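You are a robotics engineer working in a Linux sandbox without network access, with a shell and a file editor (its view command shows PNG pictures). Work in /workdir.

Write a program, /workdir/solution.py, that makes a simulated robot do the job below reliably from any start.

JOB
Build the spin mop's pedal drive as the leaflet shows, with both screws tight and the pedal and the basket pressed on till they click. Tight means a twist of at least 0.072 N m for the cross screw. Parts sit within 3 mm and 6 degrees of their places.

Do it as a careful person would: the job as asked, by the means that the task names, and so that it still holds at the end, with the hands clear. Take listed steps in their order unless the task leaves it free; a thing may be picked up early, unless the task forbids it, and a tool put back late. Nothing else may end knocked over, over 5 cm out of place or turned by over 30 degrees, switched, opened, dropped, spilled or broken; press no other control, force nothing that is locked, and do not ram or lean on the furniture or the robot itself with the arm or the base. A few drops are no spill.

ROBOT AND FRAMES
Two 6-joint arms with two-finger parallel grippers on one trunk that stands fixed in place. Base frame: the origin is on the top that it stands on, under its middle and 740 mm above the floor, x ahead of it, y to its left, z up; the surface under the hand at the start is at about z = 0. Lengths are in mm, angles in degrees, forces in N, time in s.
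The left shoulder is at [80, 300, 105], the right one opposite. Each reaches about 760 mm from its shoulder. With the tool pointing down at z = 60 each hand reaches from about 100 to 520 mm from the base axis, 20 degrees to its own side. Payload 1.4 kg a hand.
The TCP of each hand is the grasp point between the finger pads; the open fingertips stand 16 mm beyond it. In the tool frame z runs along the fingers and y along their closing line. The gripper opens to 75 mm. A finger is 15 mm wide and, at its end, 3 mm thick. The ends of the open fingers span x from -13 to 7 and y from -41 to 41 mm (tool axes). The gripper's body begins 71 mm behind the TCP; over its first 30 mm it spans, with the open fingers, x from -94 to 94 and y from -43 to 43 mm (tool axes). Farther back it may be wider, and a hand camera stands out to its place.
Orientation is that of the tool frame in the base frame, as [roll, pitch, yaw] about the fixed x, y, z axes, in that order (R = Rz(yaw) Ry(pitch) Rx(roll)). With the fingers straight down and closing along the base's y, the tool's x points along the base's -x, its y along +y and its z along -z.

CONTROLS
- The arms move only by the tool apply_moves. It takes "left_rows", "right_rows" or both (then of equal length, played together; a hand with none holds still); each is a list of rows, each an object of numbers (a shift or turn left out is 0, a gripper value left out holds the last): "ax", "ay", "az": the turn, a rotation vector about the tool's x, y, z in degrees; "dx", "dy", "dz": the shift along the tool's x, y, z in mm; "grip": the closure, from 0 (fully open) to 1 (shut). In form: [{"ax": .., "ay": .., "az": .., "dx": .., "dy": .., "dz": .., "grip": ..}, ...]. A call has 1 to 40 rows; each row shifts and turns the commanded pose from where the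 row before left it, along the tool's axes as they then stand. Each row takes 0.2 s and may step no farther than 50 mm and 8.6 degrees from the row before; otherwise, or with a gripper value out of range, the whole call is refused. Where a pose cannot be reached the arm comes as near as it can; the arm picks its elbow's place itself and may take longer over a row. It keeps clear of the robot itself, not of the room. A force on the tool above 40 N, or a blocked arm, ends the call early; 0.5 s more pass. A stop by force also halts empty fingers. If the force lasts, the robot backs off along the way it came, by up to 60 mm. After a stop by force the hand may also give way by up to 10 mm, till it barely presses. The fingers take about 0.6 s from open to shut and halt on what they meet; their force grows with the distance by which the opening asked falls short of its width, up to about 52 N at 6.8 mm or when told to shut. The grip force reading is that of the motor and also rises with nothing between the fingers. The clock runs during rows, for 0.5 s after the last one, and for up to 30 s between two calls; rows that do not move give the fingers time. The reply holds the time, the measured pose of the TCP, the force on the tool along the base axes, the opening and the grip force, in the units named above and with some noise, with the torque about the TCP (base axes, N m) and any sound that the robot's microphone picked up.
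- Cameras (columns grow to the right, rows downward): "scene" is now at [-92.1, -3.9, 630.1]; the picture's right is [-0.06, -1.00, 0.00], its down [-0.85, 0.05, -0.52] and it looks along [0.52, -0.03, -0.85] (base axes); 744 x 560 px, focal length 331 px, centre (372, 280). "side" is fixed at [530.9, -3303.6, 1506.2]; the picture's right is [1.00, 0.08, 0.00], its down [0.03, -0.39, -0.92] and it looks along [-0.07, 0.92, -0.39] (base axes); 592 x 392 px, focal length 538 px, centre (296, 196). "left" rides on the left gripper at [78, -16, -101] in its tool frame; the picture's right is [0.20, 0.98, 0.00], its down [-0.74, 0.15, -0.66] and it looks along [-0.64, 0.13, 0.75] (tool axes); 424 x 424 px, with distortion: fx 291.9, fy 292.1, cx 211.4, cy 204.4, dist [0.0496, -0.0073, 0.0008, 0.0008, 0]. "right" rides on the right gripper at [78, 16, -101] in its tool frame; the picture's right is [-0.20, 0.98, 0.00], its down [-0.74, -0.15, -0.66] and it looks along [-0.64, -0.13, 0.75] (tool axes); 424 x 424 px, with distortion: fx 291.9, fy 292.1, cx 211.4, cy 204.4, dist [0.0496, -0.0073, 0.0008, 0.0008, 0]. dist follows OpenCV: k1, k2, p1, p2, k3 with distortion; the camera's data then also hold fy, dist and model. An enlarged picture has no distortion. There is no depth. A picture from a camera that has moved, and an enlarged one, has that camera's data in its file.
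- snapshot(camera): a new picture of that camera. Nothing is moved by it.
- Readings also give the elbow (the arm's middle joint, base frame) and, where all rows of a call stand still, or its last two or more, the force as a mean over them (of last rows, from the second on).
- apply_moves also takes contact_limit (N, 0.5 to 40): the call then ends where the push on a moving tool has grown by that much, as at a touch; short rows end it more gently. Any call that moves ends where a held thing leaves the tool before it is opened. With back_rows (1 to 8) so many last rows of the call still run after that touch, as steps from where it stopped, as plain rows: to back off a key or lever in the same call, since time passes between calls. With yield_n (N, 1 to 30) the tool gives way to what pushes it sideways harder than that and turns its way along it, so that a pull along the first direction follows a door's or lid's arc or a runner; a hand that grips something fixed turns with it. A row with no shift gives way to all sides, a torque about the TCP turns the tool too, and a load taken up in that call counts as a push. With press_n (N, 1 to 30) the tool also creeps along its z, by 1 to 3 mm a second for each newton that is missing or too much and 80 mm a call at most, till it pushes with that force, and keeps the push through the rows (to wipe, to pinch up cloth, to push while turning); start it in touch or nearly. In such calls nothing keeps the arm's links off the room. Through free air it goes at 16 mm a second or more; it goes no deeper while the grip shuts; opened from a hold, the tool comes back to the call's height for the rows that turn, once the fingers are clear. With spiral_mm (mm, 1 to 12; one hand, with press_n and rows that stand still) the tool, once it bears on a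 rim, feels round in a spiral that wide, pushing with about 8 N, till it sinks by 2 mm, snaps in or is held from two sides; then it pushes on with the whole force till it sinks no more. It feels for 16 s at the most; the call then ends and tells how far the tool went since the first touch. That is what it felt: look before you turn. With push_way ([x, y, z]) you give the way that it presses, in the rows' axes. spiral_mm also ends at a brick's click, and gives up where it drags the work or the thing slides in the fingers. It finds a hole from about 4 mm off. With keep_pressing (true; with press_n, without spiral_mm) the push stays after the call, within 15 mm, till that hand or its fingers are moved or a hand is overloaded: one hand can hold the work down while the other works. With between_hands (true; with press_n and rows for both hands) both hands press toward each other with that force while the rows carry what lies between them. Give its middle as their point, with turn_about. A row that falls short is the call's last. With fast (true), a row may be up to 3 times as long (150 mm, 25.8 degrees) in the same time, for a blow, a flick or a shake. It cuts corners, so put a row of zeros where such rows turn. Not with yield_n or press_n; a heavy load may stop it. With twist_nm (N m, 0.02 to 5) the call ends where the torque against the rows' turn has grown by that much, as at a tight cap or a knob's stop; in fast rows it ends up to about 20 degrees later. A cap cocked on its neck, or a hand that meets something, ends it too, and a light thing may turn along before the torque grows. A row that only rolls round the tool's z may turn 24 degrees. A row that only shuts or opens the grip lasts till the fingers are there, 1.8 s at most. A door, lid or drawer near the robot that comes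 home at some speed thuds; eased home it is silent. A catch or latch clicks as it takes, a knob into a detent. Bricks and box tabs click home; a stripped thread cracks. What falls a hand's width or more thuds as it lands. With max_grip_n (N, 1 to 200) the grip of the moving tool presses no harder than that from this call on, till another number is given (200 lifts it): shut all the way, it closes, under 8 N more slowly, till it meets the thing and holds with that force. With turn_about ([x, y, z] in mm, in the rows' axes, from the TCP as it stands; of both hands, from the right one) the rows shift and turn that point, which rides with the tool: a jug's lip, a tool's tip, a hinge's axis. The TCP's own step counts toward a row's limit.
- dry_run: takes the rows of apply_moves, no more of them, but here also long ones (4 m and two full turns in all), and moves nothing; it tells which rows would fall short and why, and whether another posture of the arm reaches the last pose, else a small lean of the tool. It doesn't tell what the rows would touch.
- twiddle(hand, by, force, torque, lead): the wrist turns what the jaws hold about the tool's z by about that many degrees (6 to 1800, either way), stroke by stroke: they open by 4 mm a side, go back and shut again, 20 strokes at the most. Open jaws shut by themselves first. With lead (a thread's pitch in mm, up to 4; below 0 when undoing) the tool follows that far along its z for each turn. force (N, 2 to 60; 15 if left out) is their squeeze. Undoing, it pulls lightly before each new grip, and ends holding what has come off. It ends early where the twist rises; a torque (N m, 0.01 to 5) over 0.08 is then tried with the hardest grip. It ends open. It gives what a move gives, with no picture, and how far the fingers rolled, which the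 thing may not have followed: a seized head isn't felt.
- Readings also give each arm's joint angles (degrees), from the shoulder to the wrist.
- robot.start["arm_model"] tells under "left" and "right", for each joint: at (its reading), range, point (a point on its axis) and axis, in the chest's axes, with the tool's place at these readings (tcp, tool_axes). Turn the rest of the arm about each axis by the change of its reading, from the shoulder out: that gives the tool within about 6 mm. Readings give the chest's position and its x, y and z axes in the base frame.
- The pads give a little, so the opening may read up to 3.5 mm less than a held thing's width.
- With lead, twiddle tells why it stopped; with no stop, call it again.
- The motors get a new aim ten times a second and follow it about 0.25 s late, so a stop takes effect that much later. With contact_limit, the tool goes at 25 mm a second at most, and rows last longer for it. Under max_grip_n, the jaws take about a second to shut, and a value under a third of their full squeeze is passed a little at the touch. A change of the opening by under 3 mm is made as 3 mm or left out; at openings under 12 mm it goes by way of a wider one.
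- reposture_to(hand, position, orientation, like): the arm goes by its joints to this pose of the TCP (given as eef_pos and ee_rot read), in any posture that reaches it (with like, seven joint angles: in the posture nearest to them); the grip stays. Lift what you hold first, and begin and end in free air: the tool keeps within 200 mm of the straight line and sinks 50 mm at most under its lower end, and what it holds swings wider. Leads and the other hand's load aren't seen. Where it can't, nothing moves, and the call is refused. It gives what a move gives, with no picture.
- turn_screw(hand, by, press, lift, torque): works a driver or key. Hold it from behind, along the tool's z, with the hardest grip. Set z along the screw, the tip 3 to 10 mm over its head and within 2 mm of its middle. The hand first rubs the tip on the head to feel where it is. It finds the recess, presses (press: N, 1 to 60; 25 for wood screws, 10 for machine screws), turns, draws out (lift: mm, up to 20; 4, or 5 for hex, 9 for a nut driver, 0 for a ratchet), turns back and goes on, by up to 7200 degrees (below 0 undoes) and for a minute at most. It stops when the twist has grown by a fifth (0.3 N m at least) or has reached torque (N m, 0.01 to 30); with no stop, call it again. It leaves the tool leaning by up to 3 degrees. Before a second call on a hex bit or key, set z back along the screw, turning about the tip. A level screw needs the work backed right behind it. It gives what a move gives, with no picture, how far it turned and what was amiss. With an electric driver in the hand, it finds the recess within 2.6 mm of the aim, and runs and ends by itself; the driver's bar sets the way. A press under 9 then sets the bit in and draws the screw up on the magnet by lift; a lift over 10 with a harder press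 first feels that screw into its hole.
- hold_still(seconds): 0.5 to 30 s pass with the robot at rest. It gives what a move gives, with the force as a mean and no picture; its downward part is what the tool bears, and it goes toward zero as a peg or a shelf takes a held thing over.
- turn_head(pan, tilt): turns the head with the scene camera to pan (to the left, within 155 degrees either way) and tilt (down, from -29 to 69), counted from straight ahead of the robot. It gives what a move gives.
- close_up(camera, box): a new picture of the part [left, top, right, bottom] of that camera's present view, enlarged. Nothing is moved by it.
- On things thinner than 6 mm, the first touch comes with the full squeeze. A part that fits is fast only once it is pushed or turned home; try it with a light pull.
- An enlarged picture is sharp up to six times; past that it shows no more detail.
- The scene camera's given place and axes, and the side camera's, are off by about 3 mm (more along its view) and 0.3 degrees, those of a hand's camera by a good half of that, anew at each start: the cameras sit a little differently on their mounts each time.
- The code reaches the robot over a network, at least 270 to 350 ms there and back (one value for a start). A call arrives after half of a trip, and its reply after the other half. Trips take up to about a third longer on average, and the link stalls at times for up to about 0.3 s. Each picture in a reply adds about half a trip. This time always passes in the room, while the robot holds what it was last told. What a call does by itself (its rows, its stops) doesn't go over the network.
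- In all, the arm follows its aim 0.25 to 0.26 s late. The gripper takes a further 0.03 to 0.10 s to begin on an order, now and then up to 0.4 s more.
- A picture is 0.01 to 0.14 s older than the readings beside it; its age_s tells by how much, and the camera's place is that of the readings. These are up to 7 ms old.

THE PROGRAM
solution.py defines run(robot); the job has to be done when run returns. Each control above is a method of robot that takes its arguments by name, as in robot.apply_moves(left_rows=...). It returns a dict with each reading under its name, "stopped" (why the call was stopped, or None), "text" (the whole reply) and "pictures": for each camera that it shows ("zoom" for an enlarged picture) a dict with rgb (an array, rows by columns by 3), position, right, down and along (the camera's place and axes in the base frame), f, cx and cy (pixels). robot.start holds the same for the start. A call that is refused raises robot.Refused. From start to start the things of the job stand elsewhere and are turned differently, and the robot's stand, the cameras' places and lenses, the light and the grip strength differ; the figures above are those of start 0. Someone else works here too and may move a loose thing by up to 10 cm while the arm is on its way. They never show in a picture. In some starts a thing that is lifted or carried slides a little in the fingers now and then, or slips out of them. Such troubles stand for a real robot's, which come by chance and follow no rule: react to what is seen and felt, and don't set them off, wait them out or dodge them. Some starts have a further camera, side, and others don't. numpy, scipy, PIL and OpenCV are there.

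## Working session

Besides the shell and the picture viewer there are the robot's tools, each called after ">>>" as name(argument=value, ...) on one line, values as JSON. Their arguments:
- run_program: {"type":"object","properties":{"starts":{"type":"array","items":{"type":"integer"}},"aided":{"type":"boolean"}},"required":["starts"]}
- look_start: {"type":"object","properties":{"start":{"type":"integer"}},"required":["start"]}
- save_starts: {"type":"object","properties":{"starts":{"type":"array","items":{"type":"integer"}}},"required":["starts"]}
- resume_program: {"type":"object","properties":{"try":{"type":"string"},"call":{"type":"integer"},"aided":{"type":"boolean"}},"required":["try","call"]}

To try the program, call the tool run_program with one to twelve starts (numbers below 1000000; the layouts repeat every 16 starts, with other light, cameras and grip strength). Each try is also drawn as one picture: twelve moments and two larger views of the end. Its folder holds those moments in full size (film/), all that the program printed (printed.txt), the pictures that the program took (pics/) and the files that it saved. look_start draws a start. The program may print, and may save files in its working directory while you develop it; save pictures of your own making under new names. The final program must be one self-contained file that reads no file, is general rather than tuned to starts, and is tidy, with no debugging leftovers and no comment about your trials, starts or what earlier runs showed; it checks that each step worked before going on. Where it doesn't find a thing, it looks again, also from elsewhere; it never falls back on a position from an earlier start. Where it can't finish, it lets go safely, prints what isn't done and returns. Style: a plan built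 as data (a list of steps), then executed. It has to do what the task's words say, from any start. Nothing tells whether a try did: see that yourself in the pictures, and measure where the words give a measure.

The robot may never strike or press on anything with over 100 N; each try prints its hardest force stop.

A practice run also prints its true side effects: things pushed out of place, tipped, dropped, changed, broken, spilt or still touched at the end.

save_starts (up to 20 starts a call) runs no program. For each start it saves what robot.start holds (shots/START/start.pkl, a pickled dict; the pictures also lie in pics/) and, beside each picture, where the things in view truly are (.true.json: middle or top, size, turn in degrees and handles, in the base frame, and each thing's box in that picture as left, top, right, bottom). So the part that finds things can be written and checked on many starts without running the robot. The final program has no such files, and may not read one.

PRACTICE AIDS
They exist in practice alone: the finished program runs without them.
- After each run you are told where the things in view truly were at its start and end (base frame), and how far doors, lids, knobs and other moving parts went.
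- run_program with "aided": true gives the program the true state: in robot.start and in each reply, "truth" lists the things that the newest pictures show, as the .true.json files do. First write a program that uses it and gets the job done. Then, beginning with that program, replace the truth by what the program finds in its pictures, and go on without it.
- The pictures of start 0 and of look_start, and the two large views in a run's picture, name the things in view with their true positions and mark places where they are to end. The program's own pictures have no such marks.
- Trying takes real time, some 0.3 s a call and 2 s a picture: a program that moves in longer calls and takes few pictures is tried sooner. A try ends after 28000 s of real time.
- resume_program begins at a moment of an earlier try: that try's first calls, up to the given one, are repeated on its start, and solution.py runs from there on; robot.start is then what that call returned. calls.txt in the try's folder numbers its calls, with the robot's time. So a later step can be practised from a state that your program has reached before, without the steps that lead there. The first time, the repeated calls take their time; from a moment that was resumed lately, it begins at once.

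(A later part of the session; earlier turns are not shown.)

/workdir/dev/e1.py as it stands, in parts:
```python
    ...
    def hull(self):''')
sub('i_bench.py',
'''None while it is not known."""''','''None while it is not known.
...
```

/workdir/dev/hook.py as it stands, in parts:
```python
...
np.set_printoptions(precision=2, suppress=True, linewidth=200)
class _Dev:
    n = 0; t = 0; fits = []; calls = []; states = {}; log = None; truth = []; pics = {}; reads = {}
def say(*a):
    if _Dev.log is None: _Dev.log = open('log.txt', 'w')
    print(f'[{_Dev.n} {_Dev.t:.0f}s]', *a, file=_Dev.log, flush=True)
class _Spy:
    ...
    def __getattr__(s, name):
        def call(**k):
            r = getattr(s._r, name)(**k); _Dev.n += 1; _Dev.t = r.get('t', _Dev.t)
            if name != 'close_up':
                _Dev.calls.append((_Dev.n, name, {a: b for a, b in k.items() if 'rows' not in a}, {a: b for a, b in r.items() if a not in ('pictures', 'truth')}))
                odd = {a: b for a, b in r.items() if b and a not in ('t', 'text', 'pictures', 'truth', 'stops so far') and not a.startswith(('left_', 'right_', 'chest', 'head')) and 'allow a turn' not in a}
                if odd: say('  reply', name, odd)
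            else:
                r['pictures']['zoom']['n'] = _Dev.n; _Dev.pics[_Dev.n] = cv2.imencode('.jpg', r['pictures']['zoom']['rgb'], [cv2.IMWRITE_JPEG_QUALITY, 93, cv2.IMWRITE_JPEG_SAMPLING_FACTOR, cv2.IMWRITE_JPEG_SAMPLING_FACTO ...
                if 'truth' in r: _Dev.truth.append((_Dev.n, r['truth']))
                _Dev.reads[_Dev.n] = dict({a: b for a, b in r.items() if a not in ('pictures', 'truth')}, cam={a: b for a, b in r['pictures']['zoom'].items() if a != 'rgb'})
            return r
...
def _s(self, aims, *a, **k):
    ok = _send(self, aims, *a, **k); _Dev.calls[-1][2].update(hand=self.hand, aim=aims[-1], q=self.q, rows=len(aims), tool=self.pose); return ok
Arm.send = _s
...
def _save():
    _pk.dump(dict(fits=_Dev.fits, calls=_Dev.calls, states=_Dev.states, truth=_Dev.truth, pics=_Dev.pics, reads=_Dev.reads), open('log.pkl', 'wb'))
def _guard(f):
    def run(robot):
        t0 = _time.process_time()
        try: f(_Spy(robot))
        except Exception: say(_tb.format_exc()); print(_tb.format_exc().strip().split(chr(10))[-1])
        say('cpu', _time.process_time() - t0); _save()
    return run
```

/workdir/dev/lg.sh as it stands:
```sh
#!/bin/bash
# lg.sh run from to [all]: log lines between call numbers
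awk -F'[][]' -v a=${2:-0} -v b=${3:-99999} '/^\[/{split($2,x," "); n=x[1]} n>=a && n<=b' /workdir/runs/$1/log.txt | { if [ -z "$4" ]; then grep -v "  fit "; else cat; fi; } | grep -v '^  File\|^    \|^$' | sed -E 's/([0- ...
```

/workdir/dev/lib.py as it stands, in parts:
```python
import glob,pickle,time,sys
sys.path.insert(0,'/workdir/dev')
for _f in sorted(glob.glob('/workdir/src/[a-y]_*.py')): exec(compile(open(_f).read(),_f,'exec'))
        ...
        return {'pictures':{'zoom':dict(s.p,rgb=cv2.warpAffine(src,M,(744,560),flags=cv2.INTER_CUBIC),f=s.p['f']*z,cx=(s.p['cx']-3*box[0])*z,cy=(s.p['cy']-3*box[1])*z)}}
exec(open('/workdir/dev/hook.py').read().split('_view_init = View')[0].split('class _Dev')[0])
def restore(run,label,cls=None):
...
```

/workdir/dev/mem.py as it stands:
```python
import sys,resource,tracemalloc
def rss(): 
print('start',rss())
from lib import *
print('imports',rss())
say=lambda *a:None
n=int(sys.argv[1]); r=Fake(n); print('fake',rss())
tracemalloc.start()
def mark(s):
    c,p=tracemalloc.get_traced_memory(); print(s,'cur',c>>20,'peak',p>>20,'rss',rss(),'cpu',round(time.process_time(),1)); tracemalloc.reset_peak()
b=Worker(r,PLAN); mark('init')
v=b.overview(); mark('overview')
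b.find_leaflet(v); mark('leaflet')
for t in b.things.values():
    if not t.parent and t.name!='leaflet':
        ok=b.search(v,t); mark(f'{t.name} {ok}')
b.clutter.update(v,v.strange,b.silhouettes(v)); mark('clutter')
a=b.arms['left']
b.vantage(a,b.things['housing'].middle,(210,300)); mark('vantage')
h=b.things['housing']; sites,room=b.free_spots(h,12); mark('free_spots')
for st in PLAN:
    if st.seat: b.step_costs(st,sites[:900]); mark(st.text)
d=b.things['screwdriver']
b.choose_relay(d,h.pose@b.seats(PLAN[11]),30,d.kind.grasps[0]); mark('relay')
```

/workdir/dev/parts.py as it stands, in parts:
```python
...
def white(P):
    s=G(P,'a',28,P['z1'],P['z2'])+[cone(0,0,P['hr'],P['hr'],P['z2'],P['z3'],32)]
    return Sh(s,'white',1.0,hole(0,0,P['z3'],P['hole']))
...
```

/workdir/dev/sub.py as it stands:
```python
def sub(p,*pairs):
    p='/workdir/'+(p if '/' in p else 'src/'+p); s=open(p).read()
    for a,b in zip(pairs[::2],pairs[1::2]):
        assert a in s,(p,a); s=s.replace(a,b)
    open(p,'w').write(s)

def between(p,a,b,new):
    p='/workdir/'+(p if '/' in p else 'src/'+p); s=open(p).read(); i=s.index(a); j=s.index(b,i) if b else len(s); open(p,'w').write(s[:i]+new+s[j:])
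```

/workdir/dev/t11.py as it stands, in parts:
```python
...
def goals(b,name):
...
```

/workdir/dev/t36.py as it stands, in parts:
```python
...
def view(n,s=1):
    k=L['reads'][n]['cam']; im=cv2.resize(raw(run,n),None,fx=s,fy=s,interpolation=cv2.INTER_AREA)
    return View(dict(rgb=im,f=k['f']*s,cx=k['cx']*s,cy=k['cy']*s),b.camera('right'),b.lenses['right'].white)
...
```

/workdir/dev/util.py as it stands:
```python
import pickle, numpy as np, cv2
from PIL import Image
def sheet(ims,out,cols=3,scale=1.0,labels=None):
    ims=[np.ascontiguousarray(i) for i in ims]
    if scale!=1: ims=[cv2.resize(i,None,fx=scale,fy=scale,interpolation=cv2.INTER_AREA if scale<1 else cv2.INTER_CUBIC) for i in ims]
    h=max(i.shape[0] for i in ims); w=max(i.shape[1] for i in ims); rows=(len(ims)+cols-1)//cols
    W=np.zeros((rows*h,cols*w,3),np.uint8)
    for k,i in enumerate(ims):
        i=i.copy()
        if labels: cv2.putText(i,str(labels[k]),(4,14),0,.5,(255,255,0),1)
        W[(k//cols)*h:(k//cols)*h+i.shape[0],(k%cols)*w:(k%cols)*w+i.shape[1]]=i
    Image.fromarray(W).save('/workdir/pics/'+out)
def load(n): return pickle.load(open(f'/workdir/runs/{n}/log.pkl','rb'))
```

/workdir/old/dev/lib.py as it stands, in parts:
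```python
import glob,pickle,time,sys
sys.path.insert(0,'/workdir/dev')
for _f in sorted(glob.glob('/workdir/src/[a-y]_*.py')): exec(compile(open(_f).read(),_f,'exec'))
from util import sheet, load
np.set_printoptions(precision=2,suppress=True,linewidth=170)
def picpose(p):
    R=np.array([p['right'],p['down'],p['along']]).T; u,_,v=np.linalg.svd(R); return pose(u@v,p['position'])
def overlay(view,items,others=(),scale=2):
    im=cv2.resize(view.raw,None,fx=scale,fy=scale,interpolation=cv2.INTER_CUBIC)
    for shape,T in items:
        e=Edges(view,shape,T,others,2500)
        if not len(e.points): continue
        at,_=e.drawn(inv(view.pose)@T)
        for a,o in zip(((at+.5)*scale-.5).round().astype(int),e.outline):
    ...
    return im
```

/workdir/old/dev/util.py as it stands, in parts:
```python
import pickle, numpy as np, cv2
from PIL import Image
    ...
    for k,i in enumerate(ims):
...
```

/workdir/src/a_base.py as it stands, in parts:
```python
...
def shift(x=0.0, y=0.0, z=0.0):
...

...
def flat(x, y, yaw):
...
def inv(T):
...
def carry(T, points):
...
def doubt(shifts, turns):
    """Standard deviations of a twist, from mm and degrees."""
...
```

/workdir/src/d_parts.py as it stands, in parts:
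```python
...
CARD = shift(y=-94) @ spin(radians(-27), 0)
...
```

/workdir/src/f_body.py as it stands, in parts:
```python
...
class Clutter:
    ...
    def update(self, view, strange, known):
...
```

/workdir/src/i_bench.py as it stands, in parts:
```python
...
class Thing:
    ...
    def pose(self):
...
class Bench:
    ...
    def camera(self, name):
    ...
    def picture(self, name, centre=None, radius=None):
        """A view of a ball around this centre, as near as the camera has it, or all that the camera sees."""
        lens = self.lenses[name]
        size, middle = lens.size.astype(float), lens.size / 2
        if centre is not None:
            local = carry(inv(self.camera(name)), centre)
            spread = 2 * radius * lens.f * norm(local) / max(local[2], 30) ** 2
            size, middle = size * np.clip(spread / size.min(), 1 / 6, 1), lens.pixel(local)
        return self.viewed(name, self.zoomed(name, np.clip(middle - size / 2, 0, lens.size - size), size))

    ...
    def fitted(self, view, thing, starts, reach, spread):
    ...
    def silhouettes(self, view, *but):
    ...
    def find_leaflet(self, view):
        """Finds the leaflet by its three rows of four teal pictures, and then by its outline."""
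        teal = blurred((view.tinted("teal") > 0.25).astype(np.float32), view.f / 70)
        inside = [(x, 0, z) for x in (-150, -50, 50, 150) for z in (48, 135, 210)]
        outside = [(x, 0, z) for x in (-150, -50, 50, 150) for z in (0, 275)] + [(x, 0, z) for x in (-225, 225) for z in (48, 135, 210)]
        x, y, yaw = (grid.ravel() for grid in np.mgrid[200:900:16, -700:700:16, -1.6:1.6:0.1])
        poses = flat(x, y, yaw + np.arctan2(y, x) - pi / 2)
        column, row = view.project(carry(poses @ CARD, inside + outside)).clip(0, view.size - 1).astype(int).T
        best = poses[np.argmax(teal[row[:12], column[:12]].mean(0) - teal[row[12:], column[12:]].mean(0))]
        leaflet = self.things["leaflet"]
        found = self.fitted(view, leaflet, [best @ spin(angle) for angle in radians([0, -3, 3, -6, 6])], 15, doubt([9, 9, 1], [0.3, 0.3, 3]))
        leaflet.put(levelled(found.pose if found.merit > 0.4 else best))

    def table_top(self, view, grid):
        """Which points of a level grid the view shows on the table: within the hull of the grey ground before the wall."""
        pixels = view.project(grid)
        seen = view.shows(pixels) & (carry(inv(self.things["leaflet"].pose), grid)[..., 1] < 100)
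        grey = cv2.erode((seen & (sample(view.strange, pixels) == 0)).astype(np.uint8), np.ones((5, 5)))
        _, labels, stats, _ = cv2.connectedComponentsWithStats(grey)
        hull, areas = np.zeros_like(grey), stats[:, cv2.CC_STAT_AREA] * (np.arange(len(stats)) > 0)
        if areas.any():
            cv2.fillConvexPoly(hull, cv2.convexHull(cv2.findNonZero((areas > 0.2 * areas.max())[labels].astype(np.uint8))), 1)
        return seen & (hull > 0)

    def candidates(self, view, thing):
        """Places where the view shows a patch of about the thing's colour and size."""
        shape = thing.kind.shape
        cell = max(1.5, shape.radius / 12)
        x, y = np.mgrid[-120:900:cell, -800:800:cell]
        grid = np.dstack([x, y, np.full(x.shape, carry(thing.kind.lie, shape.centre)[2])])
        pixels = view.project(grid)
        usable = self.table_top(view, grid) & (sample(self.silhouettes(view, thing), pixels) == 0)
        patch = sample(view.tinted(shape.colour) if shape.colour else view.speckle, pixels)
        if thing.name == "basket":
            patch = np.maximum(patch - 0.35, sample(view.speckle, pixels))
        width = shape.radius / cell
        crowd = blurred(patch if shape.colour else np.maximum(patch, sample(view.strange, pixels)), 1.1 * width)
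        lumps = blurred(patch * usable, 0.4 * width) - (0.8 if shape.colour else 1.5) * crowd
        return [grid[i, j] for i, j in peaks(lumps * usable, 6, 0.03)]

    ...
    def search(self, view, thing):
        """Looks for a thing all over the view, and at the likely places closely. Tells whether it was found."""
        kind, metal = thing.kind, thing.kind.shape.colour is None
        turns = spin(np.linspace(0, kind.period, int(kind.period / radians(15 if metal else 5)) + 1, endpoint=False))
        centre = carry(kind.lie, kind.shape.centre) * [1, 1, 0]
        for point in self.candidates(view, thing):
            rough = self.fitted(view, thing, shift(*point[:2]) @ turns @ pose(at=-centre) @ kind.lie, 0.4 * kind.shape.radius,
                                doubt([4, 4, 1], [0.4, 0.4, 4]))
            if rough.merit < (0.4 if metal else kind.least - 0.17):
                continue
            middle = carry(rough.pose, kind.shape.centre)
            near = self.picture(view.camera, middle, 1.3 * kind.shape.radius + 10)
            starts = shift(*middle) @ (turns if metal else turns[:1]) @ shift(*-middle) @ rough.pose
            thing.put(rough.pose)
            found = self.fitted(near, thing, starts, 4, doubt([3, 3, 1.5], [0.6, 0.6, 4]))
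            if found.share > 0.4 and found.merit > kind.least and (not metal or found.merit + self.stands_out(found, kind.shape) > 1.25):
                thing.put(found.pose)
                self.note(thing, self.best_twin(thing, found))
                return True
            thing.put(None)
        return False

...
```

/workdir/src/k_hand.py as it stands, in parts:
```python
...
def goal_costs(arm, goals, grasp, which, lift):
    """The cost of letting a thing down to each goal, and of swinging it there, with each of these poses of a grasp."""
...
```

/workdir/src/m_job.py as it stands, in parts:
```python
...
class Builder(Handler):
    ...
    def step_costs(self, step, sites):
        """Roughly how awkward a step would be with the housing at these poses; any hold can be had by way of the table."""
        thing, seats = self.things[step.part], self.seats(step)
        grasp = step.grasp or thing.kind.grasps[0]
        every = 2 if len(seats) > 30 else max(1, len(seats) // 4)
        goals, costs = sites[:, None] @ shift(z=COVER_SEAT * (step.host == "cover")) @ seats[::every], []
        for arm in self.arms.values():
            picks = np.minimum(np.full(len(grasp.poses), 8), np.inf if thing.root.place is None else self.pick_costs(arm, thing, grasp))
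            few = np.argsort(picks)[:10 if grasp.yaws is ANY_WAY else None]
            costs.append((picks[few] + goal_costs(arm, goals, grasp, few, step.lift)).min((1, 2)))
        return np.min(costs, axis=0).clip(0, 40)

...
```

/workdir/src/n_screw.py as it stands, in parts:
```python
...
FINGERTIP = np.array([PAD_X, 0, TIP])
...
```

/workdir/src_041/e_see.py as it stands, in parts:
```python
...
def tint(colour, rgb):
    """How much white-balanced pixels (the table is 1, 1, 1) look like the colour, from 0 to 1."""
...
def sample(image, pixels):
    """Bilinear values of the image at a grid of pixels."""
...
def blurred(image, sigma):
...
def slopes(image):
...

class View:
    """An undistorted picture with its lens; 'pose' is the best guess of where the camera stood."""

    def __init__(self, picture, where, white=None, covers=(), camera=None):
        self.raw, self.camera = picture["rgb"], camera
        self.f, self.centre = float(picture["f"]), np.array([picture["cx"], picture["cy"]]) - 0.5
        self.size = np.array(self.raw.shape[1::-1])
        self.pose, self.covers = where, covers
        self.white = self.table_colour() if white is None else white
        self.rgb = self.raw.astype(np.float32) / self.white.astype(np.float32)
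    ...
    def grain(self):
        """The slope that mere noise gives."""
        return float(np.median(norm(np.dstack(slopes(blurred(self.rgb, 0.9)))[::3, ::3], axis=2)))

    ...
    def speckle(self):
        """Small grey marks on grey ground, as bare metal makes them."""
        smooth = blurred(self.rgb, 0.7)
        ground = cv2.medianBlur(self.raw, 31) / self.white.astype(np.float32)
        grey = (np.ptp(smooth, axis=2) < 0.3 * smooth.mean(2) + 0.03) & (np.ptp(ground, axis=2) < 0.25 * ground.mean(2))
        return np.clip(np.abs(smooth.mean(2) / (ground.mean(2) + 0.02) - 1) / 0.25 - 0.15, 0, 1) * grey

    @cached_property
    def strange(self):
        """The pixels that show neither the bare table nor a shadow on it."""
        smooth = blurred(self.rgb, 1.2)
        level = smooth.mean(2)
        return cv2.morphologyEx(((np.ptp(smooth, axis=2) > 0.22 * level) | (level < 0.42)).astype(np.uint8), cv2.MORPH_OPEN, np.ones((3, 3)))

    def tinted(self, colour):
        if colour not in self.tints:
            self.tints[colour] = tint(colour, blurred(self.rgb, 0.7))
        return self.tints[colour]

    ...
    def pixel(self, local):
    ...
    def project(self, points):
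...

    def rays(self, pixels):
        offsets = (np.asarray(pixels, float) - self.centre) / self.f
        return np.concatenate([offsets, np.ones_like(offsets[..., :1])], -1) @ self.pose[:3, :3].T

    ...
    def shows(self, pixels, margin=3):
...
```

```bash
cd /workdir && cp -r src src_042 && cat > /tmp/e.py <<'EOF'
import sys; sys.path.insert(0,'/workdir/dev')
from sub import *
sub('e_see.py',
'''class View:
''','''def level_and_chroma(rgb):
    r, g, b = cv2.split(rgb)
    return (r + g + b) / 3, cv2.max(cv2.max(r, g), b) - cv2.min(cv2.min(r, g), b)


class View:
''',
'''        smooth = blurred(self.rgb, 0.7)
        ground = cv2.medianBlur(self.raw, 31) / self.white.astype(np.float32)
        grey = (np.ptp(smooth, axis=2) < 0.3 * smooth.mean(2) + 0.03) & (np.ptp(ground, axis=2) < 0.25 * ground.mean(2))
        return np.clip(np.abs(smooth.mean(2) / (ground.mean(2) + 0.02) - 1) / 0.25 - 0.15, 0, 1) * grey
''','''        level, chroma = level_and_chroma(blurred(self.rgb, 0.7))
        grey = chroma < 0.3 * level + 0.03
        ground, chroma = level_and_chroma(cv2.medianBlur(self.raw, 31) / self.white.astype(np.float32))
        return np.clip(np.abs(level / (ground + 0.02) - 1) / 0.25 - 0.15, 0, 1) * (grey & (chroma < 0.25 * ground))
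''',
'''        smooth = blurred(self.rgb, 1.2)
        level = smooth.mean(2)
        return cv2.morphologyEx(((np.ptp(smooth, axis=2) > 0.22 * level) | (level < 0.42)).astype(np.uint8), cv2.MORPH_OPEN, np.ones((3, 3)))
''','''        level, chroma = level_and_chroma(blurred(self.rgb, 1.2))
        return cv2.morphologyEx(((chroma > 0.22 * level) | (level < 0.42)).astype(np.uint8), cv2.MORPH_OPEN, np.ones((3, 3)))
''',
'''            self.tints[colour] = tint(colour, blurred(self.rgb, 0.7))
''','''            self.tints = {colour: np.vstack([tint(colour, rows) for rows in np.array_split(blurred(self.rgb, 0.7), 8)])}
''',
'''    def rays(self, pixels):''','''    def ball(self, centre, radius):
        """The middle and the radius, in pixels, of a ball."""
        local = carry(inv(self.pose), centre)
        return self.pixel(local), radius * self.f * norm(local) / max(local[2], 30) ** 2

    def around(self, centre, radius):
        """The part of the view that shows a ball."""
        middle, reach = self.ball(centre, radius)
        (left, top), (right, bottom) = (middle + [[-reach - 16], [reach + 16]]).clip(0, self.size).astype(int)
        cx, cy = self.centre + 0.5 - [left, top]
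        return View({"rgb": self.raw[top:bottom, left:right], "f": self.f, "cx": cx, "cy": cy}, self.pose, self.white, self.covers, self.camera)

    def rays(self, pixels):''')
sub('i_bench.py',
'''        if centre is not None:
            local = carry(inv(self.camera(name)), centre)
            spread = 2 * radius * lens.f * norm(local) / max(local[2], 30) ** 2
            size, middle = size * np.clip(spread / size.min(), 1 / 6, 1), lens.pixel(local)
''','''        if centre is not None:
            lens.pose = self.camera(name)
            middle, reach = lens.ball(centre, radius)
            size *= np.clip(2 * reach / size.min(), 1 / 6, 1)
''',
'''        x, y, yaw = (grid.ravel() for grid in np.mgrid[200:900:16, -700:700:16, -1.6:1.6:0.1])
        poses = flat(x, y, yaw + np.arctan2(y, x) - pi / 2)
        column, row = view.project(carry(poses @ CARD, inside + outside)).clip(0, view.size - 1).astype(int).T
        best = poses[np.argmax(teal[row[:12], column[:12]].mean(0) - teal[row[12:], column[12:]].mean(0))]
        leaflet = self.things["leaflet"]
''','''        x, y = (grid.ravel() for grid in np.mgrid[200:900:16, -700:700:16])

        def best_turned(yaw):
            poses = flat(x, y, yaw + np.arctan2(y, x) - pi / 2)
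            column, row = view.project(carry(poses @ CARD, inside + outside)).clip(0, view.size - 1).astype(int).T
            scores = teal[row[:12], column[:12]].mean(0) - teal[row[12:], column[12:]].mean(0)
            return scores.max(), poses[np.argmax(scores)].copy()

        leaflet, (_, best) = self.things["leaflet"], max(map(best_turned, np.arange(-1.6, 1.6, 0.1)), key=lambda pair: pair[0])
''',
'''    def table_top(self, view, grid):
        """Which points of a level grid the view shows on the table: within the hull of the grey ground before the wall."""
        pixels = view.project(grid)
        seen = view.shows(pixels) & (carry(inv(self.things["leaflet"].pose), grid)[..., 1] < 100)
''','''    def table_top(self, view, grid, pixels):
        """Which points of a level grid the view shows on the table: within the hull of the grey ground before the wall."""
        seen = view.shows(pixels) & (cv2.transform(grid, inv(self.things["leaflet"].pose)[1:2]) < 100)
''',
'''        x, y = np.mgrid[-120:900:cell, -800:800:cell]
        grid = np.dstack([x, y, np.full(x.shape, carry(thing.kind.lie, shape.centre)[2])])
        pixels = view.project(grid)
        usable = self.table_top(view, grid) & (sample(self.silhouettes(view, thing), pixels) == 0)
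''','''        grid = np.stack(np.broadcast_arrays(*np.ogrid[-120:900:cell, -800:800:cell], carry(thing.kind.lie, shape.centre)[2]), -1, dtype=np.float32)
        pixels = view.pixel(cv2.transform(grid, inv(view.pose)[:3])).astype(np.float32)
        usable = self.table_top(view, grid, pixels) & (sample(self.silhouettes(view, thing), pixels) == 0)
''',
'''            rough = self.fitted(view, thing, shift(*point[:2]) @ turns @ pose(at=-centre) @ kind.lie, 0.4 * kind.shape.radius,
                                doubt([4, 4, 1], [0.4, 0.4, 4]))
''','''            rough = self.fitted(view.around(point, 1.9 * kind.shape.radius), thing, shift(*point[:2]) @ turns @ pose(at=-centre) @ kind.lie,
                                0.4 * kind.shape.radius, doubt([4, 4, 1], [0.4, 0.4, 4]))
''')
sub('m_job.py','''            costs.append((picks[few] + goal_costs(arm, goals, grasp, few, step.lift)).min((1, 2)))
''','''            costs.append(np.concatenate([(picks[few] + goal_costs(arm, goals[k:k + 40], grasp, few, step.lift)).min((1, 2))
                                         for k in range(0, len(goals), 40)]))
''')
EOF
python /tmp/e.py; python -c "import numpy; print(numpy.__version__)"; cd dev; sed -i 's/^b.choose_relay(d.*//' mem.py; python mem.py 19
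```

```text
2.3.5
start (12, 12)
imports (82, 82)
fake (120, 130)
init cur 15 peak 15 rss (143, 143) cpu 0.7
overview cur 39 peak 63 rss (180, 199) cpu 0.9
leaflet cur 54 peak 137 rss (226, 302) cpu 1.5
housing True cur 56 peak 118 rss (260, 302) cpu 3.8
cover True cur 56 peak 90 rss (260, 302) cpu 5.4
basket False cur 62 peak 135 rss (241, 302) cpu 9.5
white gear True cur 63 peak 96 rss (251, 302) cpu 10.2
yellow gear True cur 63 peak 97 rss (251, 302) cpu 11.9
spindle False cur 63 peak 94 rss (251, 302) cpu 12.8
bar True cur 63 peak 96 rss (251, 302) cpu 15.3
pedal True cur 63 peak 97 rss (251, 302) cpu 16.2
screwdriver False cur 64 peak 106 rss (256, 302) cpu 19.5
block True cur 64 peak 96 rss (256, 302) cpu 20.4
rest True cur 64 peak 97 rss (256, 302) cpu 21.0
screw 1 True cur 64 peak 113 rss (266, 302) cpu 21.7
screw 2 True cur 64 peak 126 rss (272, 302) cpu 22.8
clutter cur 64 peak 74 rss (272, 302) cpu 22.8
vantage cur 64 peak 71 rss (272, 302) cpu 22.9
free_spots cur 64 peak 117 rss (272, 302) cpu 23.0
lay the toothed bar in its channel cur 64 peak 65 rss (272, 302) cpu 23.2
lay the spring behind the bar cur 64 peak 65 rss (272, 302) cpu 23.3
put the yellow gear on the middle pin cur 64 peak 66 rss (272, 302) cpu 23.3
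put the red spindle on the end pin cur 64 peak 65 rss (272, 302) cpu 23.4
put the white gear on the first pin cur 64 peak 66 rss (272, 302) cpu 23.5
put the cover on cur 64 peak 65 rss (272, 302) cpu 23.6
stand screw 1 in its hole cur 64 peak 72 rss (272, 302) cpu 23.9
stand screw 2 in its hole cur 64 peak 72 rss (272, 302) cpu 24.2
run screw 1 down cur 64 peak 66 rss (272, 302) cpu 24.3
run screw 2 down cur 64 peak 66 rss (272, 302) cpu 24.5
tighten screw 1 cur 64 peak 71 rss (272, 302) cpu 25.1
tighten screw 2 cur 64 peak 71 rss (272, 302) cpu 25.8
press the pedal on till it clicks cur 64 peak 65 rss (272, 302) cpu 25.9
press the basket on till it clicks cur 64 peak 66 rss (272, 302) cpu 26.0
```

```bash
cd /workdir && cat > /tmp/e.py <<'EOF'
import sys; sys.path.insert(0,'/workdir/dev')
from sub import *
sub('e_see.py','''np.dstack(slopes(blurred(self.rgb, 0.9)))[::3, ::3], axis=2)))''','''np.dstack(slopes(blurred(self.rgb[-560:, -744:], 0.9)))[::3, ::3], axis=2)))''')
sub('dev/hook.py',
'''class _Dev:
    n = 0; t = 0; fits = []; calls = []; states = {}; log = None; truth = []; pics = {}; reads = {}
''','''class _Dev:
    n = 0; t = 0; fits = []; calls = []; states = {}; log = None; truth = []; pics = {}; reads = {}; last = None; cap = 1e9
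class _Cap(BaseException): pass
''',
'''            r = getattr(s._r, name)(**k); _Dev.n += 1; _Dev.t = r.get('t', _Dev.t)
''','''            if _Dev.t > _Dev.cap: raise _Cap()
            if len(_Dev.pics) > 20: _save()
            r = getattr(s._r, name)(**k); _Dev.n += 1; _Dev.t = r.get('t', _Dev.t)
''',
'''if 'truth' in r: _Dev.truth.append((_Dev.n, r['truth']))''','''if 'truth' in r: _Dev.truth.append((_Dev.n, r['truth'])); _Dev.last = r['truth']''',
'''pics=_Dev.pics, reads=_Dev.reads), open('log.pkl', 'wb'))
''','''pics=_Dev.pics, reads=_Dev.reads), open('log.pkl', 'ab'))
    for k in ('fits', 'calls', 'states', 'truth', 'pics', 'reads'): getattr(_Dev, k).clear()
''',
'''        except Exception: say(''','''        except _Cap: say('TIME CAP'); print('TIME CAP')
        except Exception: say(''',
'''say('cpu', _time.process_time() - t0); _save()''','''say('cpu', _time.process_time() - t0, 'rss', __import__('resource').getrusage(0).ru_maxrss >> 10); _save()''',
'''_Dev.calls[-1][2].update(hand''','''_Dev.calls and _Dev.calls[-1][2].update(hand''')
sub('dev/util.py','''def load(n): return pickle.load(open(f'/workdir/runs/{n}/log.pkl','rb'))''','''def load(n):
    f=open(f'/workdir/runs/{n}/log.pkl','rb'); L=pickle.load(f)
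    while f.peek(1):
        for k,v in pickle.load(f).items(): L[k].extend(v) if isinstance(v,list) else L[k].update(v)
    return L''')
EOF
python /tmp/e.py; cd dev; python mem.py 19 | sed -n '4,20p'; grep -n "STATE" ../runs/042_start24/log.txt
```

```text
init cur 15 peak 15 rss (143, 143) cpu 0.7
overview cur 39 peak 63 rss (180, 199) cpu 0.8
leaflet cur 54 peak 88 rss (231, 231) cpu 1.4
housing True cur 56 peak 118 rss (258, 258) cpu 3.7
cover True cur 56 peak 90 rss (258, 258) cpu 5.3
basket False cur 62 peak 135 rss (278, 278) cpu 9.6
white gear True cur 63 peak 96 rss (278, 278) cpu 10.3
yellow gear True cur 63 peak 97 rss (278, 278) cpu 12.1
spindle False cur 63 peak 94 rss (278, 278) cpu 13.0
bar True cur 63 peak 96 rss (278, 278) cpu 15.6
pedal True cur 63 peak 97 rss (278, 278) cpu 16.5
screwdriver False cur 64 peak 106 rss (278, 278) cpu 20.0
block True cur 64 peak 96 rss (278, 278) cpu 20.8
rest True cur 64 peak 97 rss (278, 278) cpu 21.4
screw 1 True cur 64 peak 113 rss (279, 278) cpu 22.1
screw 2 True cur 64 peak 126 rss (279, 278) cpu 23.1
clutter cur 64 peak 74 rss (279, 278) cpu 23.1
31:[54 102s] === STATE 0 housing
33:[54 102s] === STATE 1 bar
59:[111 211s] === STATE 2 spring
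81:[149 279s] === STATE 3 yellow gear
100:[192 363s] === STATE 4 spindle
121:[245 464s] === STATE 5 white gear
142:[292 548s] === STATE 6 cover
169:[360 683s] === STATE 7 screw 1
189:[396 758s] === STATE 8 screw 2
211:[432 833s] === STATE 9 screw 1
277:[689 1410s] === STATE 10 screw 2
343:[917 1890s] === STATE 11 screwdriver
359:[941 1936s] === STATE screw 1 up
490:[1211 2421s] === STATE screw 1 up
517:[1282 2554s] === STATE 12 screwdriver
525:[1291 2565s] === STATE screw 2 up
692:[1613 3107s] === STATE 13 screwdriver
696:[1626 3133s] === STATE 14 pedal
713:[1657 3192s] === STATE pedal on
```

```bash
cd /workdir/dev; cat t41.py c.py; ./lg.sh 042_start24 540 1130 | cut -c1-150
```

```text
from lib import *
L=load(sys.argv[1]); a,b=map(int,sys.argv[2:4]); last=None
for n,name,k,r in L['calls']:
    if a<=n<=b and 'aim' in k:
        if last is None: last=k['q']
        print(n,k['rows'],'aim',degrees(k['aim']-last),'q',degrees(k['q']-last),'lag',degrees(k['q']-k['aim']))
"""c.py run first last : aims and readings"""
from lib import *
L=load(sys.argv[1]); a,b=map(int,sys.argv[2:4]); prev={}
for n,name,k,r in L['calls']:
    if 'aim' not in k:
        if a<=n<=b: print(n,name,k,r.get('stopped'))
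        continue
    h=k['hand']; p=prev.get(h); prev[h]=k
    if a<=n<=b and p: print(n,k['rows'],'daim',degrees(k['aim']-p['aim']).round(1),'dq',degrees(k['q']-p['q']).round(1),'lag',degrees(k['q']-k['aim']).round(1),'dp',(k['tool'][:3,3]-p['tool'][:3,3]).round(1),'F',np.array(r[h+'_contact_force']).round(0),'w',r[h+'_width'])
[541 1122s] stroke 2.39 (173, -88.0, [400.0, 89.0, 37.0])
[545 1137s] settled after 1
[555 1154s] pinch -2.83 [-0.17 -0.57 2.32] 7.8
[559 1166s] stroke 1.91 (324, -88.0, [400.0, 89.0, 36.0])
[566 1187s] settled after 4
[576 1204s] pinch -3.21 [-0.61 -0.82 2.54] 8.2
[580 1216s] stroke 1.43 (111, -88.0, [400.0, 89.0, 36.0])
[584 1230s] settled after 1
[595 1248s] pinch -3.59 [-0.96 -0.73 3.12] 8.3
[609 1270s] stroke 0.96 (47, -88.0, [401.0, 88.0, 35.0])
[614 1286s] settled after 2
[624 1303s] pinch -3.03 [ 0.31 -1. 2.52] 7.8
[648 1338s] stroke 0.48 (195, -90.0, [402.0, 86.0, 35.0])
[652 1351s] settled after 1
[663 1369s] pinch -3.02 [-1.65 0.31 2.25] 8.2
[674 1385s] down 0.16
[680 1398s] stroke 0.16 (76, -89.0, [400.0, 88.0, 34.0])
[689 1410s] gap [ 0.82 -0.28 0.59]
[689 1410s] === STATE 10 screw 2
[695 1424s] settled after 1
[704 1439s] pinch -2.56 [0.17 0.34 2.18] 8.3
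[708 1452s] stroke 4.32 (11, -89.0, [332.0, 86.0, 39.0])
[713 1467s] settled after 2
[722 1482s] pinch -2.51 [-0.14 0.03 2.39] 8.3
[726 1495s] stroke 3.84 (157, -88.0, [329.0, 88.0, 38.0])
[729 1504s] settled after 0
[739 1522s] pinch -2.65 [-0.77 -0.32 2.17] 7.8
[743 1535s] stroke 3.35 (306, -89.0, [328.0, 90.0, 38.0])
[748 1550s] settled after 2
[757 1565s] pinch -2.18 [-1.11 -0.09 1.78] 8.2
[763 1581s] stroke 2.87 (91, -89.0, [329.0, 92.0, 37.0])
[767 1594s] settled after 1
[776 1610s] pinch -2.37 [ 0.54 -0.04 1.77] 8.3
[780 1623s] stroke 2.39 (237, -90.0, [330.0, 94.0, 37.0])
[787 1644s] settled after 4
[796 1660s] pinch -1.58 [0.43 0.05 1.08] 8.3
[800 1673s] stroke 1.91 (23, -90.0, [329.0, 95.0, 36.0])
[805 1688s] settled after 2
[814 1704s] pinch -2.63 [-0.53 -0.28 2.18] 7.8
[818 1716s] stroke 1.43 (172, -90.0, [329.0, 95.0, 36.0])
[822 1730s] settled after 1
[831 1745s] pinch -2.71 [-0.13 -0.04 2.37] 8.2
[845 1768s] stroke 0.96 (108, -91.0, [330.0, 95.0, 35.0])
[849 1781s] settled after 1
[858 1796s] pinch -2.60 [-0.43 0.65 2.32] 8.3
[879 1826s] stroke 0.48 (258, -90.0, [330.0, 94.0, 35.0])
[883 1840s] settled after 1
[893 1856s] pinch -2.82 [ 0.2 -0.04 2.33] 8.3
[904 1872s] down 0.16
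[910 1882s] stroke 0.16 (146, -90.0, [329.0, 95.0, 34.0])
[917 1890s] gap [-0.3 0.1 1.25]
[917 1890s] === STATE 11 screwdriver
[917 1890s] screwdriver direct 9.08 relay 12.36
[925 1911s] settled after 2
[930 1919s] pick short -0.86 miss [1.21 0.27 1.26]
[931 1921s] closed 32.6
[941 1936s] bit 0.88 [ 0.24 -2.03 0.07]
[941 1936s] === STATE screw 1 up
[945 1945s] bit 0.74 [-0.39 0.63 0.01]
[951 1954s] bit 0.89 [-0.15 1.58 1.43]
[956 1961s] bit 0.87 [-0.32 1.85 0. ]
[969 1995s] settled after 13
[973 2001s] bit 0.84 [-0.24 1.95 -0.74]
[973 2001s] engage [-1.31 -0. ] felt [ 0.65 0.2 -0.78]
[975 2003s] drive 11 -0.03 -0.13 [ 0.41 -1.31 -1.78] [-1.6 0.1 9.2] (52, -89.0, [394.0, 94.0, 34.0])
[977 2006s] drive 11 -0.06 -0.02 [-0.42 -0.8 -2.71] [3.9 1.9 9.3] (52, -89.0, [394.0, 94.0, 34.0])
[979 2009s] drive 11 0.83 -0.02 [-1.3 -2.36 -5.51] [4. 2. 9.7] (50, -90.0, [393.0, 92.0, 34.0])
[981 2012s] drive 11 0.84 -0.00 [-1.53 -2.54 -6.46] [ 2. 1.5 10.6] (47, -90.0, [393.0, 92.0, 34.0])
[983 2015s] drive 11 0.83 -0.01 [-1.11 -3.09 -6.83] [1.1 2.6 8.5] (41, -90.0, [393.0, 92.0, 34.0])
[985 2018s] drive 11 0.83 0.02 [-1.38 -3.07 -6.5 ] [4.5 2.9 7.8] (34, -90.0, [393.0, 92.0, 34.0])
[987 2021s] drive 11 0.84 0.02 [-1.04 -2.96 -6.46] [3.6 1.8 9.2] (27, -90.0, [393.0, 92.0, 34.0])
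[989 2024s] drive 11 0.85 0.04 [-0.7 -3.04 -6.04] [2.4 0.9 8.4] (21, -90.0, [393.0, 92.0, 34.0])
[991 2026s] drive 11 0.81 0.06 [-1.5 -3.67 -5.07] [ 1. -0.4 7.8] (15, -90.0, [393.0, 92.0, 34.0])
[993 2029s] drive 11 0.81 0.09 [-1.48 -3.08 -4.17] [-0.1 -1.6 7.8] (9, -90.0, [393.0, 92.0, 34.0])
[995 2032s] drive 11 0.82 0.10 [-2.03 -2.2 -3.74] [-0.8 -3.2 9.2] (5, -90.0, [393.0, 92.0, 34.0])
[997 2035s] drive 11 0.83 0.06 [-1.74 -1.7 -2.86] [ 1.3 -0.4 8.1] (4, -90.0, [393.0, 92.0, 34.0])
[999 2038s] drive 11 0.84 0.04 [-1.26 -1.01 -2.38] [-2. -3.6 9.7] (5, -90.0, [393.0, 92.0, 34.0])
[1001 2041s] drive 11 0.80 0.06 [-2.43 0.05 -2.91] [-0.6 -4. 9. ] (4, -90.0, [393.0, 92.0, 34.0])
[1008 2053s] bit 0.86 [1.05 1.57 0.02]
[1018 2080s] settled after 10
[1021 2083s] bit 0.86 [-1.06 2.15 0.05]
[1021 2083s] engage [-1.31 -0.03] felt [ 0.84 1.02 -1.56]
[1023 2086s] drive 11 0.05 -0.09 [ 2.14 -1. -3.03] [-2.9 -0.4 9.1] (4, -90.0, [393.0, 92.0, 34.0])
[1025 2089s] drive 11 0.09 -0.04 [-0.23 0.11 -4.03] [3.3 1.8 8.7] (9, -90.0, [393.0, 91.0, 34.0])
[1027 2092s] drive 11 0.11 -0.00 [-0.48 -0.69 -5.19] [ 3. 0.2 10.5] (1, -90.0, [393.0, 91.0, 34.0])
[1029 2095s] drive 11 0.11 -0.01 [-0.15 -1.4 -5.64] [2.4 2. 8.4] (354, -90.0, [393.0, 91.0, 34.0])
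[1031 2098s] drive 11 0.12 0.01 [-0.24 -1.79 -6.69] [2.3 0.6 9.1] (346, -90.0, [393.0, 91.0, 34.0])
[1033 2100s] drive 11 0.13 0.03 [-0.55 -2.02 -6.7 ] [2.6 1.2 9.5] (337, -90.0, [393.0, 91.0, 34.0])
[1035 2103s] drive 11 0.10 0.06 [-0.33 -2.58 -6.46] [1.5 0.6 7.8] (329, -90.0, [393.0, 91.0, 34.0])
[1037 2106s] drive 11 0.11 0.02 [-0.05 -2.84 -6.08] [1.8 0.5 7.3] (322, -90.0, [393.0, 91.0, 34.0])
[1039 2109s] drive 11 0.10 0.07 [-0.69 -2.6 -5.06] [ 0.3 -1.5 7.1] (314, -90.0, [393.0, 91.0, 34.0])
[1041 2112s] drive 11 0.08 0.09 [-0.93 -2.34 -4.59] [-0.1 -2.3 8.7] (309, -90.0, [393.0, 91.0, 34.0])
[1043 2115s] drive 11 0.10 0.16 [-1.06 -1.83 -3.56] [-0.7 -1.8 7.5] (305, -90.0, [393.0, 91.0, 34.0])
[1045 2118s] drive 11 0.15 0.17 [-1.4 -0.97 -2.72] [ 0.3 -2.2 8.9] (297, -90.0, [393.0, 91.0, 34.0])
[1047 2121s] drive 11 0.24 0.18 [-1.58 -0.08 -2.34] [ 0.3 -2.5 8.3] (290, -90.0, [393.0, 91.0, 34.0])
[1049 2124s] drive 11 0.42 0.24 [-1.79 0.31 -1.93] [-0.1 -1.8 8.5] (282, -90.0, [393.0, 91.0, 34.0])
[1056 2135s] bit 0.87 [-0.06 -0.48 0.02]
[1059 2145s] settled after 3
[1068 2158s] bit 0.89 [-1.35 2.52 1.67]
[1068 2158s] engage [-3.65 -0.27] felt [-1.15 1.12 -3.14]
[1074 2166s] bit 0.84 [-0.6 0.67 0.01]
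[1078 2178s] settled after 4
[1081 2181s] bit 0.85 [ 0.03 -2.74 -1.06]
[1081 2181s] engage [ 5.23 -2.67] felt [ 2.49 -2.69 -0.43]
[1086 2187s] bit 0.84 [ 0.33 -0.54 0.02]
[1091 2202s] settled after 5
[1097 2210s] bit 0.71 [-0.53 -1.14 0.07]
[1097 2210s] engage [-0.44 2.23] felt [-1.58 2.76 -1.57]
[1102 2216s] bit 0.83 [-0.03 0.3 0.01]
[1108 2233s] settled after 6
[1115 2243s] bit 0.73 [-0.74 -2.66 -1.06]
[1115 2243s] engage [-1.45 4.2 ] felt [-4.1 4.96 -0.41]
[1120 2249s] bit 0.88 [-0.51 0.51 0.01]
[1129 2273s] settled after 9
```

```bash
cd /workdir/dev; cat > t43.py <<'EOF'
from lib import *
L=load(sys.argv[1]); a,b=map(int,sys.argv[2:4]); C=[c for c in L['calls'] if a<=c[0]<=b and 'aim' in c[2]]
tip=lambda c:carry(c[2]['tool'],FINGERTIP)
for i,c in enumerate(C):
    h=c[2]['hand']
    if c[2]['rows']>25 and c[3][h+'_width']>15:
        j=next((j for j in range(i,len(C)) if C[j][3][h+'_width']<12),None)
        if j is None: break
        k=next(k for k in range(j,len(C)) if C[k][3][h+'_width']>15)
        print(c[0],'back end',(tip(c)-tip(C[j])).round(1),'lag',degrees(c[2]['q']-c[2]['aim']).round(1),'| close',(tip(C[j])-tip(C[j-1])).round(1),'turn end',(tip(C[k-2])-tip(C[j])).round(1),'lag',degrees(C[k-2][2]['q']-C[k-2][2]['aim']).round(1),'open',(tip(C[k])-tip(C[j])).round(1),'dt',round(C[j][3]['t']-C[j-1][3]['t'],1),round(C[k][3]['t']-C[k-1][3]['t'],1))
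        if i<40: print('   q0',degrees(C[j][2]['q']).round(),'q1',degrees(C[k][2]['q']).round())
EOF
python t43.py 042_start24 432 915; python c.py 042_start24 541 560
```

```text
459 back end [ 3.4  2.4 14.9] lag [ 0.2  0.7 -0.2  0.  -0.  -0.4] | close [ 0.1 -0.2 -0.1] turn end [ 3.8  1.4 -0.4] lag [-0.1  0.9 -0.5  0.2  0.8  0.7] open [ 4.1  1.1 -0. ] dt 2.5 1.5
   q0 [-24.  29.  -6. -19.  -3. 106.] q1 [-37.  26.  -1. -26.  -2. -97.]
480 back end [ 1.7  0.6 16.3] lag [ 0.2  0.9 -0.7  0.2 -0.  -0.2] | close [ 0.6 -0.4 -0.2] turn end [ 5.6  3.  -0.1] lag [ 0.1  0.8 -0.4 -0.1  0.7  0.3] open [ 7.5  1.8 -0. ] dt 2.3 1.9
503 back end [-1.3 -0.5 17.1] lag [ 0.2  0.6 -0.3  0.2  0.1 -0.4] | close [ 0.4 -0.3 -0.1] turn end [ 3.3  2.5 -0.2] lag [ 0.   0.7 -0.3  0.2  0.4  0.2] open [4.3 1.4 0. ] dt 2.0 1.8
523 back end [ 1.   0.2 14.9] lag [ 0.3  0.6 -0.  -0.1 -0.1 -0.3] | close [ 0.  -0.3  0.3] turn end [ 4.3  1.3 -0.5] lag [-0.1  0.9 -0.5  0.1  0.6  0.5] open [ 5.   0.4 -0.5] dt 5.1 1.5
543 back end [ 0.5  1.  15.7] lag [ 0.3  0.8 -0.4  0.2 -0.1 -0.3] | close [ 0.5 -0.1  0. ] turn end [ 4.2  1.5 -0.4] lag [-0.1  0.7 -0.3 -0.1  0.5  0.3] open [ 5.3  0.7 -0.3] dt 2.1 1.5
561 back end [-0.1  0.8 15.4] lag [ 0.3  0.7 -0.3  0.  -0.1 -0.6] | close [ 0.6 -0.2  0.3] turn end [ 4.   1.1 -0.4] lag [-0.2  1.  -0.6  0.2  0.5  0.5] open [ 4.1  0.8 -0.3] dt 2.1 1.5
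582 back end [-1.5  2.3 16.3] lag [ 0.3  0.7 -0.3  0.1  0.  -0.7] | close [ 0.6 -0.3 -0.1] turn end [1.  1.5 0.1] lag [-0.2  0.4  0.1 -0.3  0.6  0.6] open [1.5 1.4 0.1] dt 1.8 1.5
611 back end [ 0.2  2.6 14.3] lag [ 0.4  0.5  0.2 -0.3 -0.2 -0.4] | close [ 0.1 -0.3  0. ] turn end [ 2.3  0.8 -0.2] lag [-0.   0.8 -0.2 -0.1  0.5  0.2] open [ 2.9  0.7 -0.2] dt 2.0 1.4
650 back end [ 2.5 -1.2 14.7] lag [ 0.3  0.7 -0.1 -0.  -0.  -0.3] | close [ 0.3 -0.1 -0. ] turn end [0.9 0.6 0.1] lag [ 0.3  0.6 -0.4  0.1 -0.1  0.3] open [0.2 1.1 0.2] dt 1.8 4.0
710 back end [ 4.1 -0.6 15.7] lag [-0.1  0.5 -0.1 -0.1  0.1 -0.3] | close [ 0.4 -0.1 -0.4] turn end [ 1.4  0.2 -0.2] lag [-0.1  0.6 -0.2  0.5  0.1  0.5] open [ 2.4 -1.1 -0. ] dt 2.0 1.2
728 back end [ 2.  -1.2 16.3] lag [-0.1  0.6 -0.3  0.  -0.  -0.4] | close [ 0.5 -0.2 -0. ] turn end [ 1.2 -0.5 -0.5] lag [-0.2  0.8 -0.5  0.9  0.4  0.6] open [ 1.6 -1.5 -0.3] dt 2.0 1.4
745 back end [ 0.5 -1.6 16.3] lag [-0.2  0.3  0.  -0.2 -0.1 -0.2] | close [ 0.3 -0.4  0.3] turn end [ 1.6 -0.4 -0.6] lag [-0.1  0.9 -0.5  0.9  0.4  0.6] open [ 2.5 -1.1 -0.4] dt 1.9 1.3
765 back end [ 0.9 -0.2 16.3] lag [-0.   0.5 -0.2  0.1 -0.  -0.3] | close [ 0.4 -0.4  0.1] turn end [ 0.8  0.1 -0.5] lag [-0.1  0.6 -0.2  0.7  0.5  0.7] open [ 1.4 -1.2 -0.4] dt 1.9 1.5
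782 back end [ 2.7  0.5 15.3] lag [-0.   0.5 -0.1 -0.2 -0.  -0.1] | close [ 0.2 -0.4  0. ] turn end [ 1.5 -0.2 -0.6] lag [-0.1  1.1 -0.8  1.2  0.4  0.6] open [ 1.5 -0.3 -0.4] dt 2.0 1.5
802 back end [ 0.9  1.9 15.4] lag [-0.2  0.6 -0.4  0.2  0.2  0. ] | close [ 0.6 -0.1  0.1] turn end [ 1.8 -0.4 -0.6] lag [-0.2  0.8 -0.4  0.6  0.7  0.7] open [ 2.6 -1.2 -0.4] dt 2.1 1.4
820 back end [ 0.7 -0.  16.1] lag [-0.1  0.6 -0.2  0.  -0.  -0.4] | close [ 0.3 -0.1  0. ] turn end [ 0.  -2.2 -0.3] lag [-0.3  0.6 -0.2  0.5  0.7  0.7] open [ 0.6 -2.  -0.1] dt 2.0 1.5
847 back end [ 2.9  0.5 15.2] lag [-0.1  0.6 -0.3 -0.  -0.1 -0.2] | close [ 0.3 -0.4  0. ] turn end [ 0.9 -1.5 -0.8] lag [-0.1  1.  -0.6  0.9  0.5  0.5] open [ 1.2 -1.5 -0.5] dt 2.0 1.2
881 back end [ 1.7  1.9 15.1] lag [-0.   0.2  0.2 -0.3 -0.2 -0.2] | close [ 0.2 -0.3 -0.1] turn end [ 0.1 -0.4 -0.4] lag [ 0.3  0.6 -0.2  0.6  0.2  0.5] open [0.9 0.4 0.1] dt 1.9 1.5
541 3 daim [ 0.  -0.1  0.   0.   0.   0. ] dq [ 0.1 -0.4 -0.  -0.2 -0.1 -0.1] lag [ 0.   0.9 -0.2  0.1 -0.  -0.2] dp [ 0.7 -0.8  2.6] F [ 2. -2. -1.] w 20.2
542 reposture_to {'hand': 'left', 'position': [401.0, 89.4, 63.8], 'orientation': [176.7, 2.4, 45.4]} None
543 37 daim [ 11.9   1.5  -3.1   5.9   0.9 204.1] dq [ 12.1   1.4  -3.3   6.    0.8 203.9] lag [ 0.3  0.8 -0.4  0.2 -0.1 -0.3] dp [-3.   2.2  5.8] F [2. 0. 1.] w 20.2
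545 7 daim [ 0.3  0.7 -0.4  0.  -0.4 -0.3] dq [ 0.1  0.   0.  -0.4 -0.7  0. ] lag [ 0.1  0.2  0.  -0.2 -0.5  0. ] dp [ 0.5 -1.9  0.3] F [ 0.  0. -1.] w 20.2
546 3 daim [ 0.1  1.2  0.  -0.3 -0.4  0. ] dq [ 0.   0.6 -0.1  0.1 -0.1 -0. ] lag [ 0.  -0.5 -0.1  0.2 -0.2 -0. ] dp [-0.4 -0.  -3.5] F [0. 0. 0.] w 20.2
547 3 daim [-0.   0.9  0.  -0.1  0.   0. ] dq [ 0.1  0.6  0.1 -0.3  0.1  0. ] lag [ 0.1 -0.7 -0.  -0.  -0.2 -0. ] dp [ 0.7  0.5 -4.5] F [-1.  0.  0.] w 20.2
548 3 daim [-0.   0.9 -0.   0.1 -0.  -0. ] dq [ 0.   1.   0.1  0.1 -0.1  0.1] lag [ 0.1 -0.6  0.1 -0.1 -0.2  0. ] dp [-1.4  0.6 -7.2] F [-3.  2.  0.] w 20.2
549 3 daim [-0.   0.4 -0.1 -0.   0.  -0. ] dq [-0.   0.2 -0.1 -0.1  0.  -0.1] lag [ 0.1 -0.7  0.1 -0.2 -0.2  0. ] dp [ 0.6 -0.3 -1.2] F [-1.  1.  2.] w 20.2
550 3 daim [ 0.   0.3  0.   0.1 -0.   0. ] dq [ 0.   0.1 -0.1  0.2  0.1 -0. ] lag [ 0.1 -0.9 -0.  -0.1 -0.1 -0. ] dp [-0.1  0.2 -0.2] F [-2.  0.  1.] w 20.2
551 3 daim [-0.   0.2  0.  -0.1 -0.   0. ] dq [-0.  0. -0.  0. -0.  0.] lag [ 0.  -1.1 -0.1 -0.  -0.1  0. ] dp [ 0.1 -0.1 -0. ] F [-1. -0.  2.] w 20.2
552 3 daim [ 0.   0.2  0.  -0.   0.  -0. ] dq [ 0.1 -0.   0.1 -0.   0.  -0. ] lag [ 0.1 -1.4 -0.1 -0.  -0.1  0. ] dp [-0.1  0.2 -0. ] F [-1.  1.  3.] w 20.2
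553 3 daim [-0.1  0.2 -0.   0.  -0.   0. ] dq [-0.  -0.   0.1 -0.1 -0.1  0. ] lag [ 0.1 -1.7  0.  -0.1 -0.2  0. ] dp [-0.1 -0.2 -0.1] F [-1.  0.  4.] w 20.2
554 1 daim [ 0.1 -1.9  0.  -0.1 -0.2  0. ] dq [ 0.  -0.  -0.1  0.1  0.  -0. ] lag [ 0.   0.1 -0.1  0.1 -0.  -0. ] dp [-0.   0.   0.5] F [-1.  0.  0.] w 20.2
555 1 daim [0. 0. 0. 0. 0. 0.] dq [-0.   0.  -0.1 -0.1  0.   0. ] lag [ 0.   0.1 -0.1  0.   0.  -0. ] dp [ 0.4 -0.1  0. ] F [ 1. -1.  1.] w 7.8
556 36 daim [ -12.3   -3.     3.6   -5.4   -0.3 -204. ] dq [ -12.4   -2.4    3.5   -5.5    0.2 -203.7] lag [-0.1  0.7 -0.3 -0.1  0.5  0.3] dp [ 2.3  0.3 -0.4] F [ 5. -4.  0.] w 7.8
557 1 daim [-0.1  0.6 -0.3 -0.1  0.5  0.3] dq [ 0.   0.1 -0.1  0.   0.1  0.1] lag [ 0.   0.3 -0.1  0.   0.1  0.1] dp [ 0.2  0.3 -0.1] F [ 2. -2.  0.] w 7.8
558 1 daim [0. 0. 0. 0. 0. 0.] dq [-0.1 -0.  -0.  -0.3  0.1 -0. ] lag [-0.1  0.2 -0.1 -0.2  0.2  0.1] dp [ 0.8 -1.1  0.3] F [-0.  0.  0.] w 19.8
559 3 daim [ 0.  -1.9  0.   0.   0.   0. ] dq [-0.  -1.3 -0.1  0.2 -0.1 -0. ] lag [-0.1  0.8 -0.2 -0.   0.1  0. ] dp [ 0.3 -0.7  8.9] F [ 0. -0. -1.] w 19.8
560 reposture_to {'hand': 'left', 'position': [401.2, 89.0, 62.5], 'orientation': [176.9, 2.1, 45.5]} None
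```

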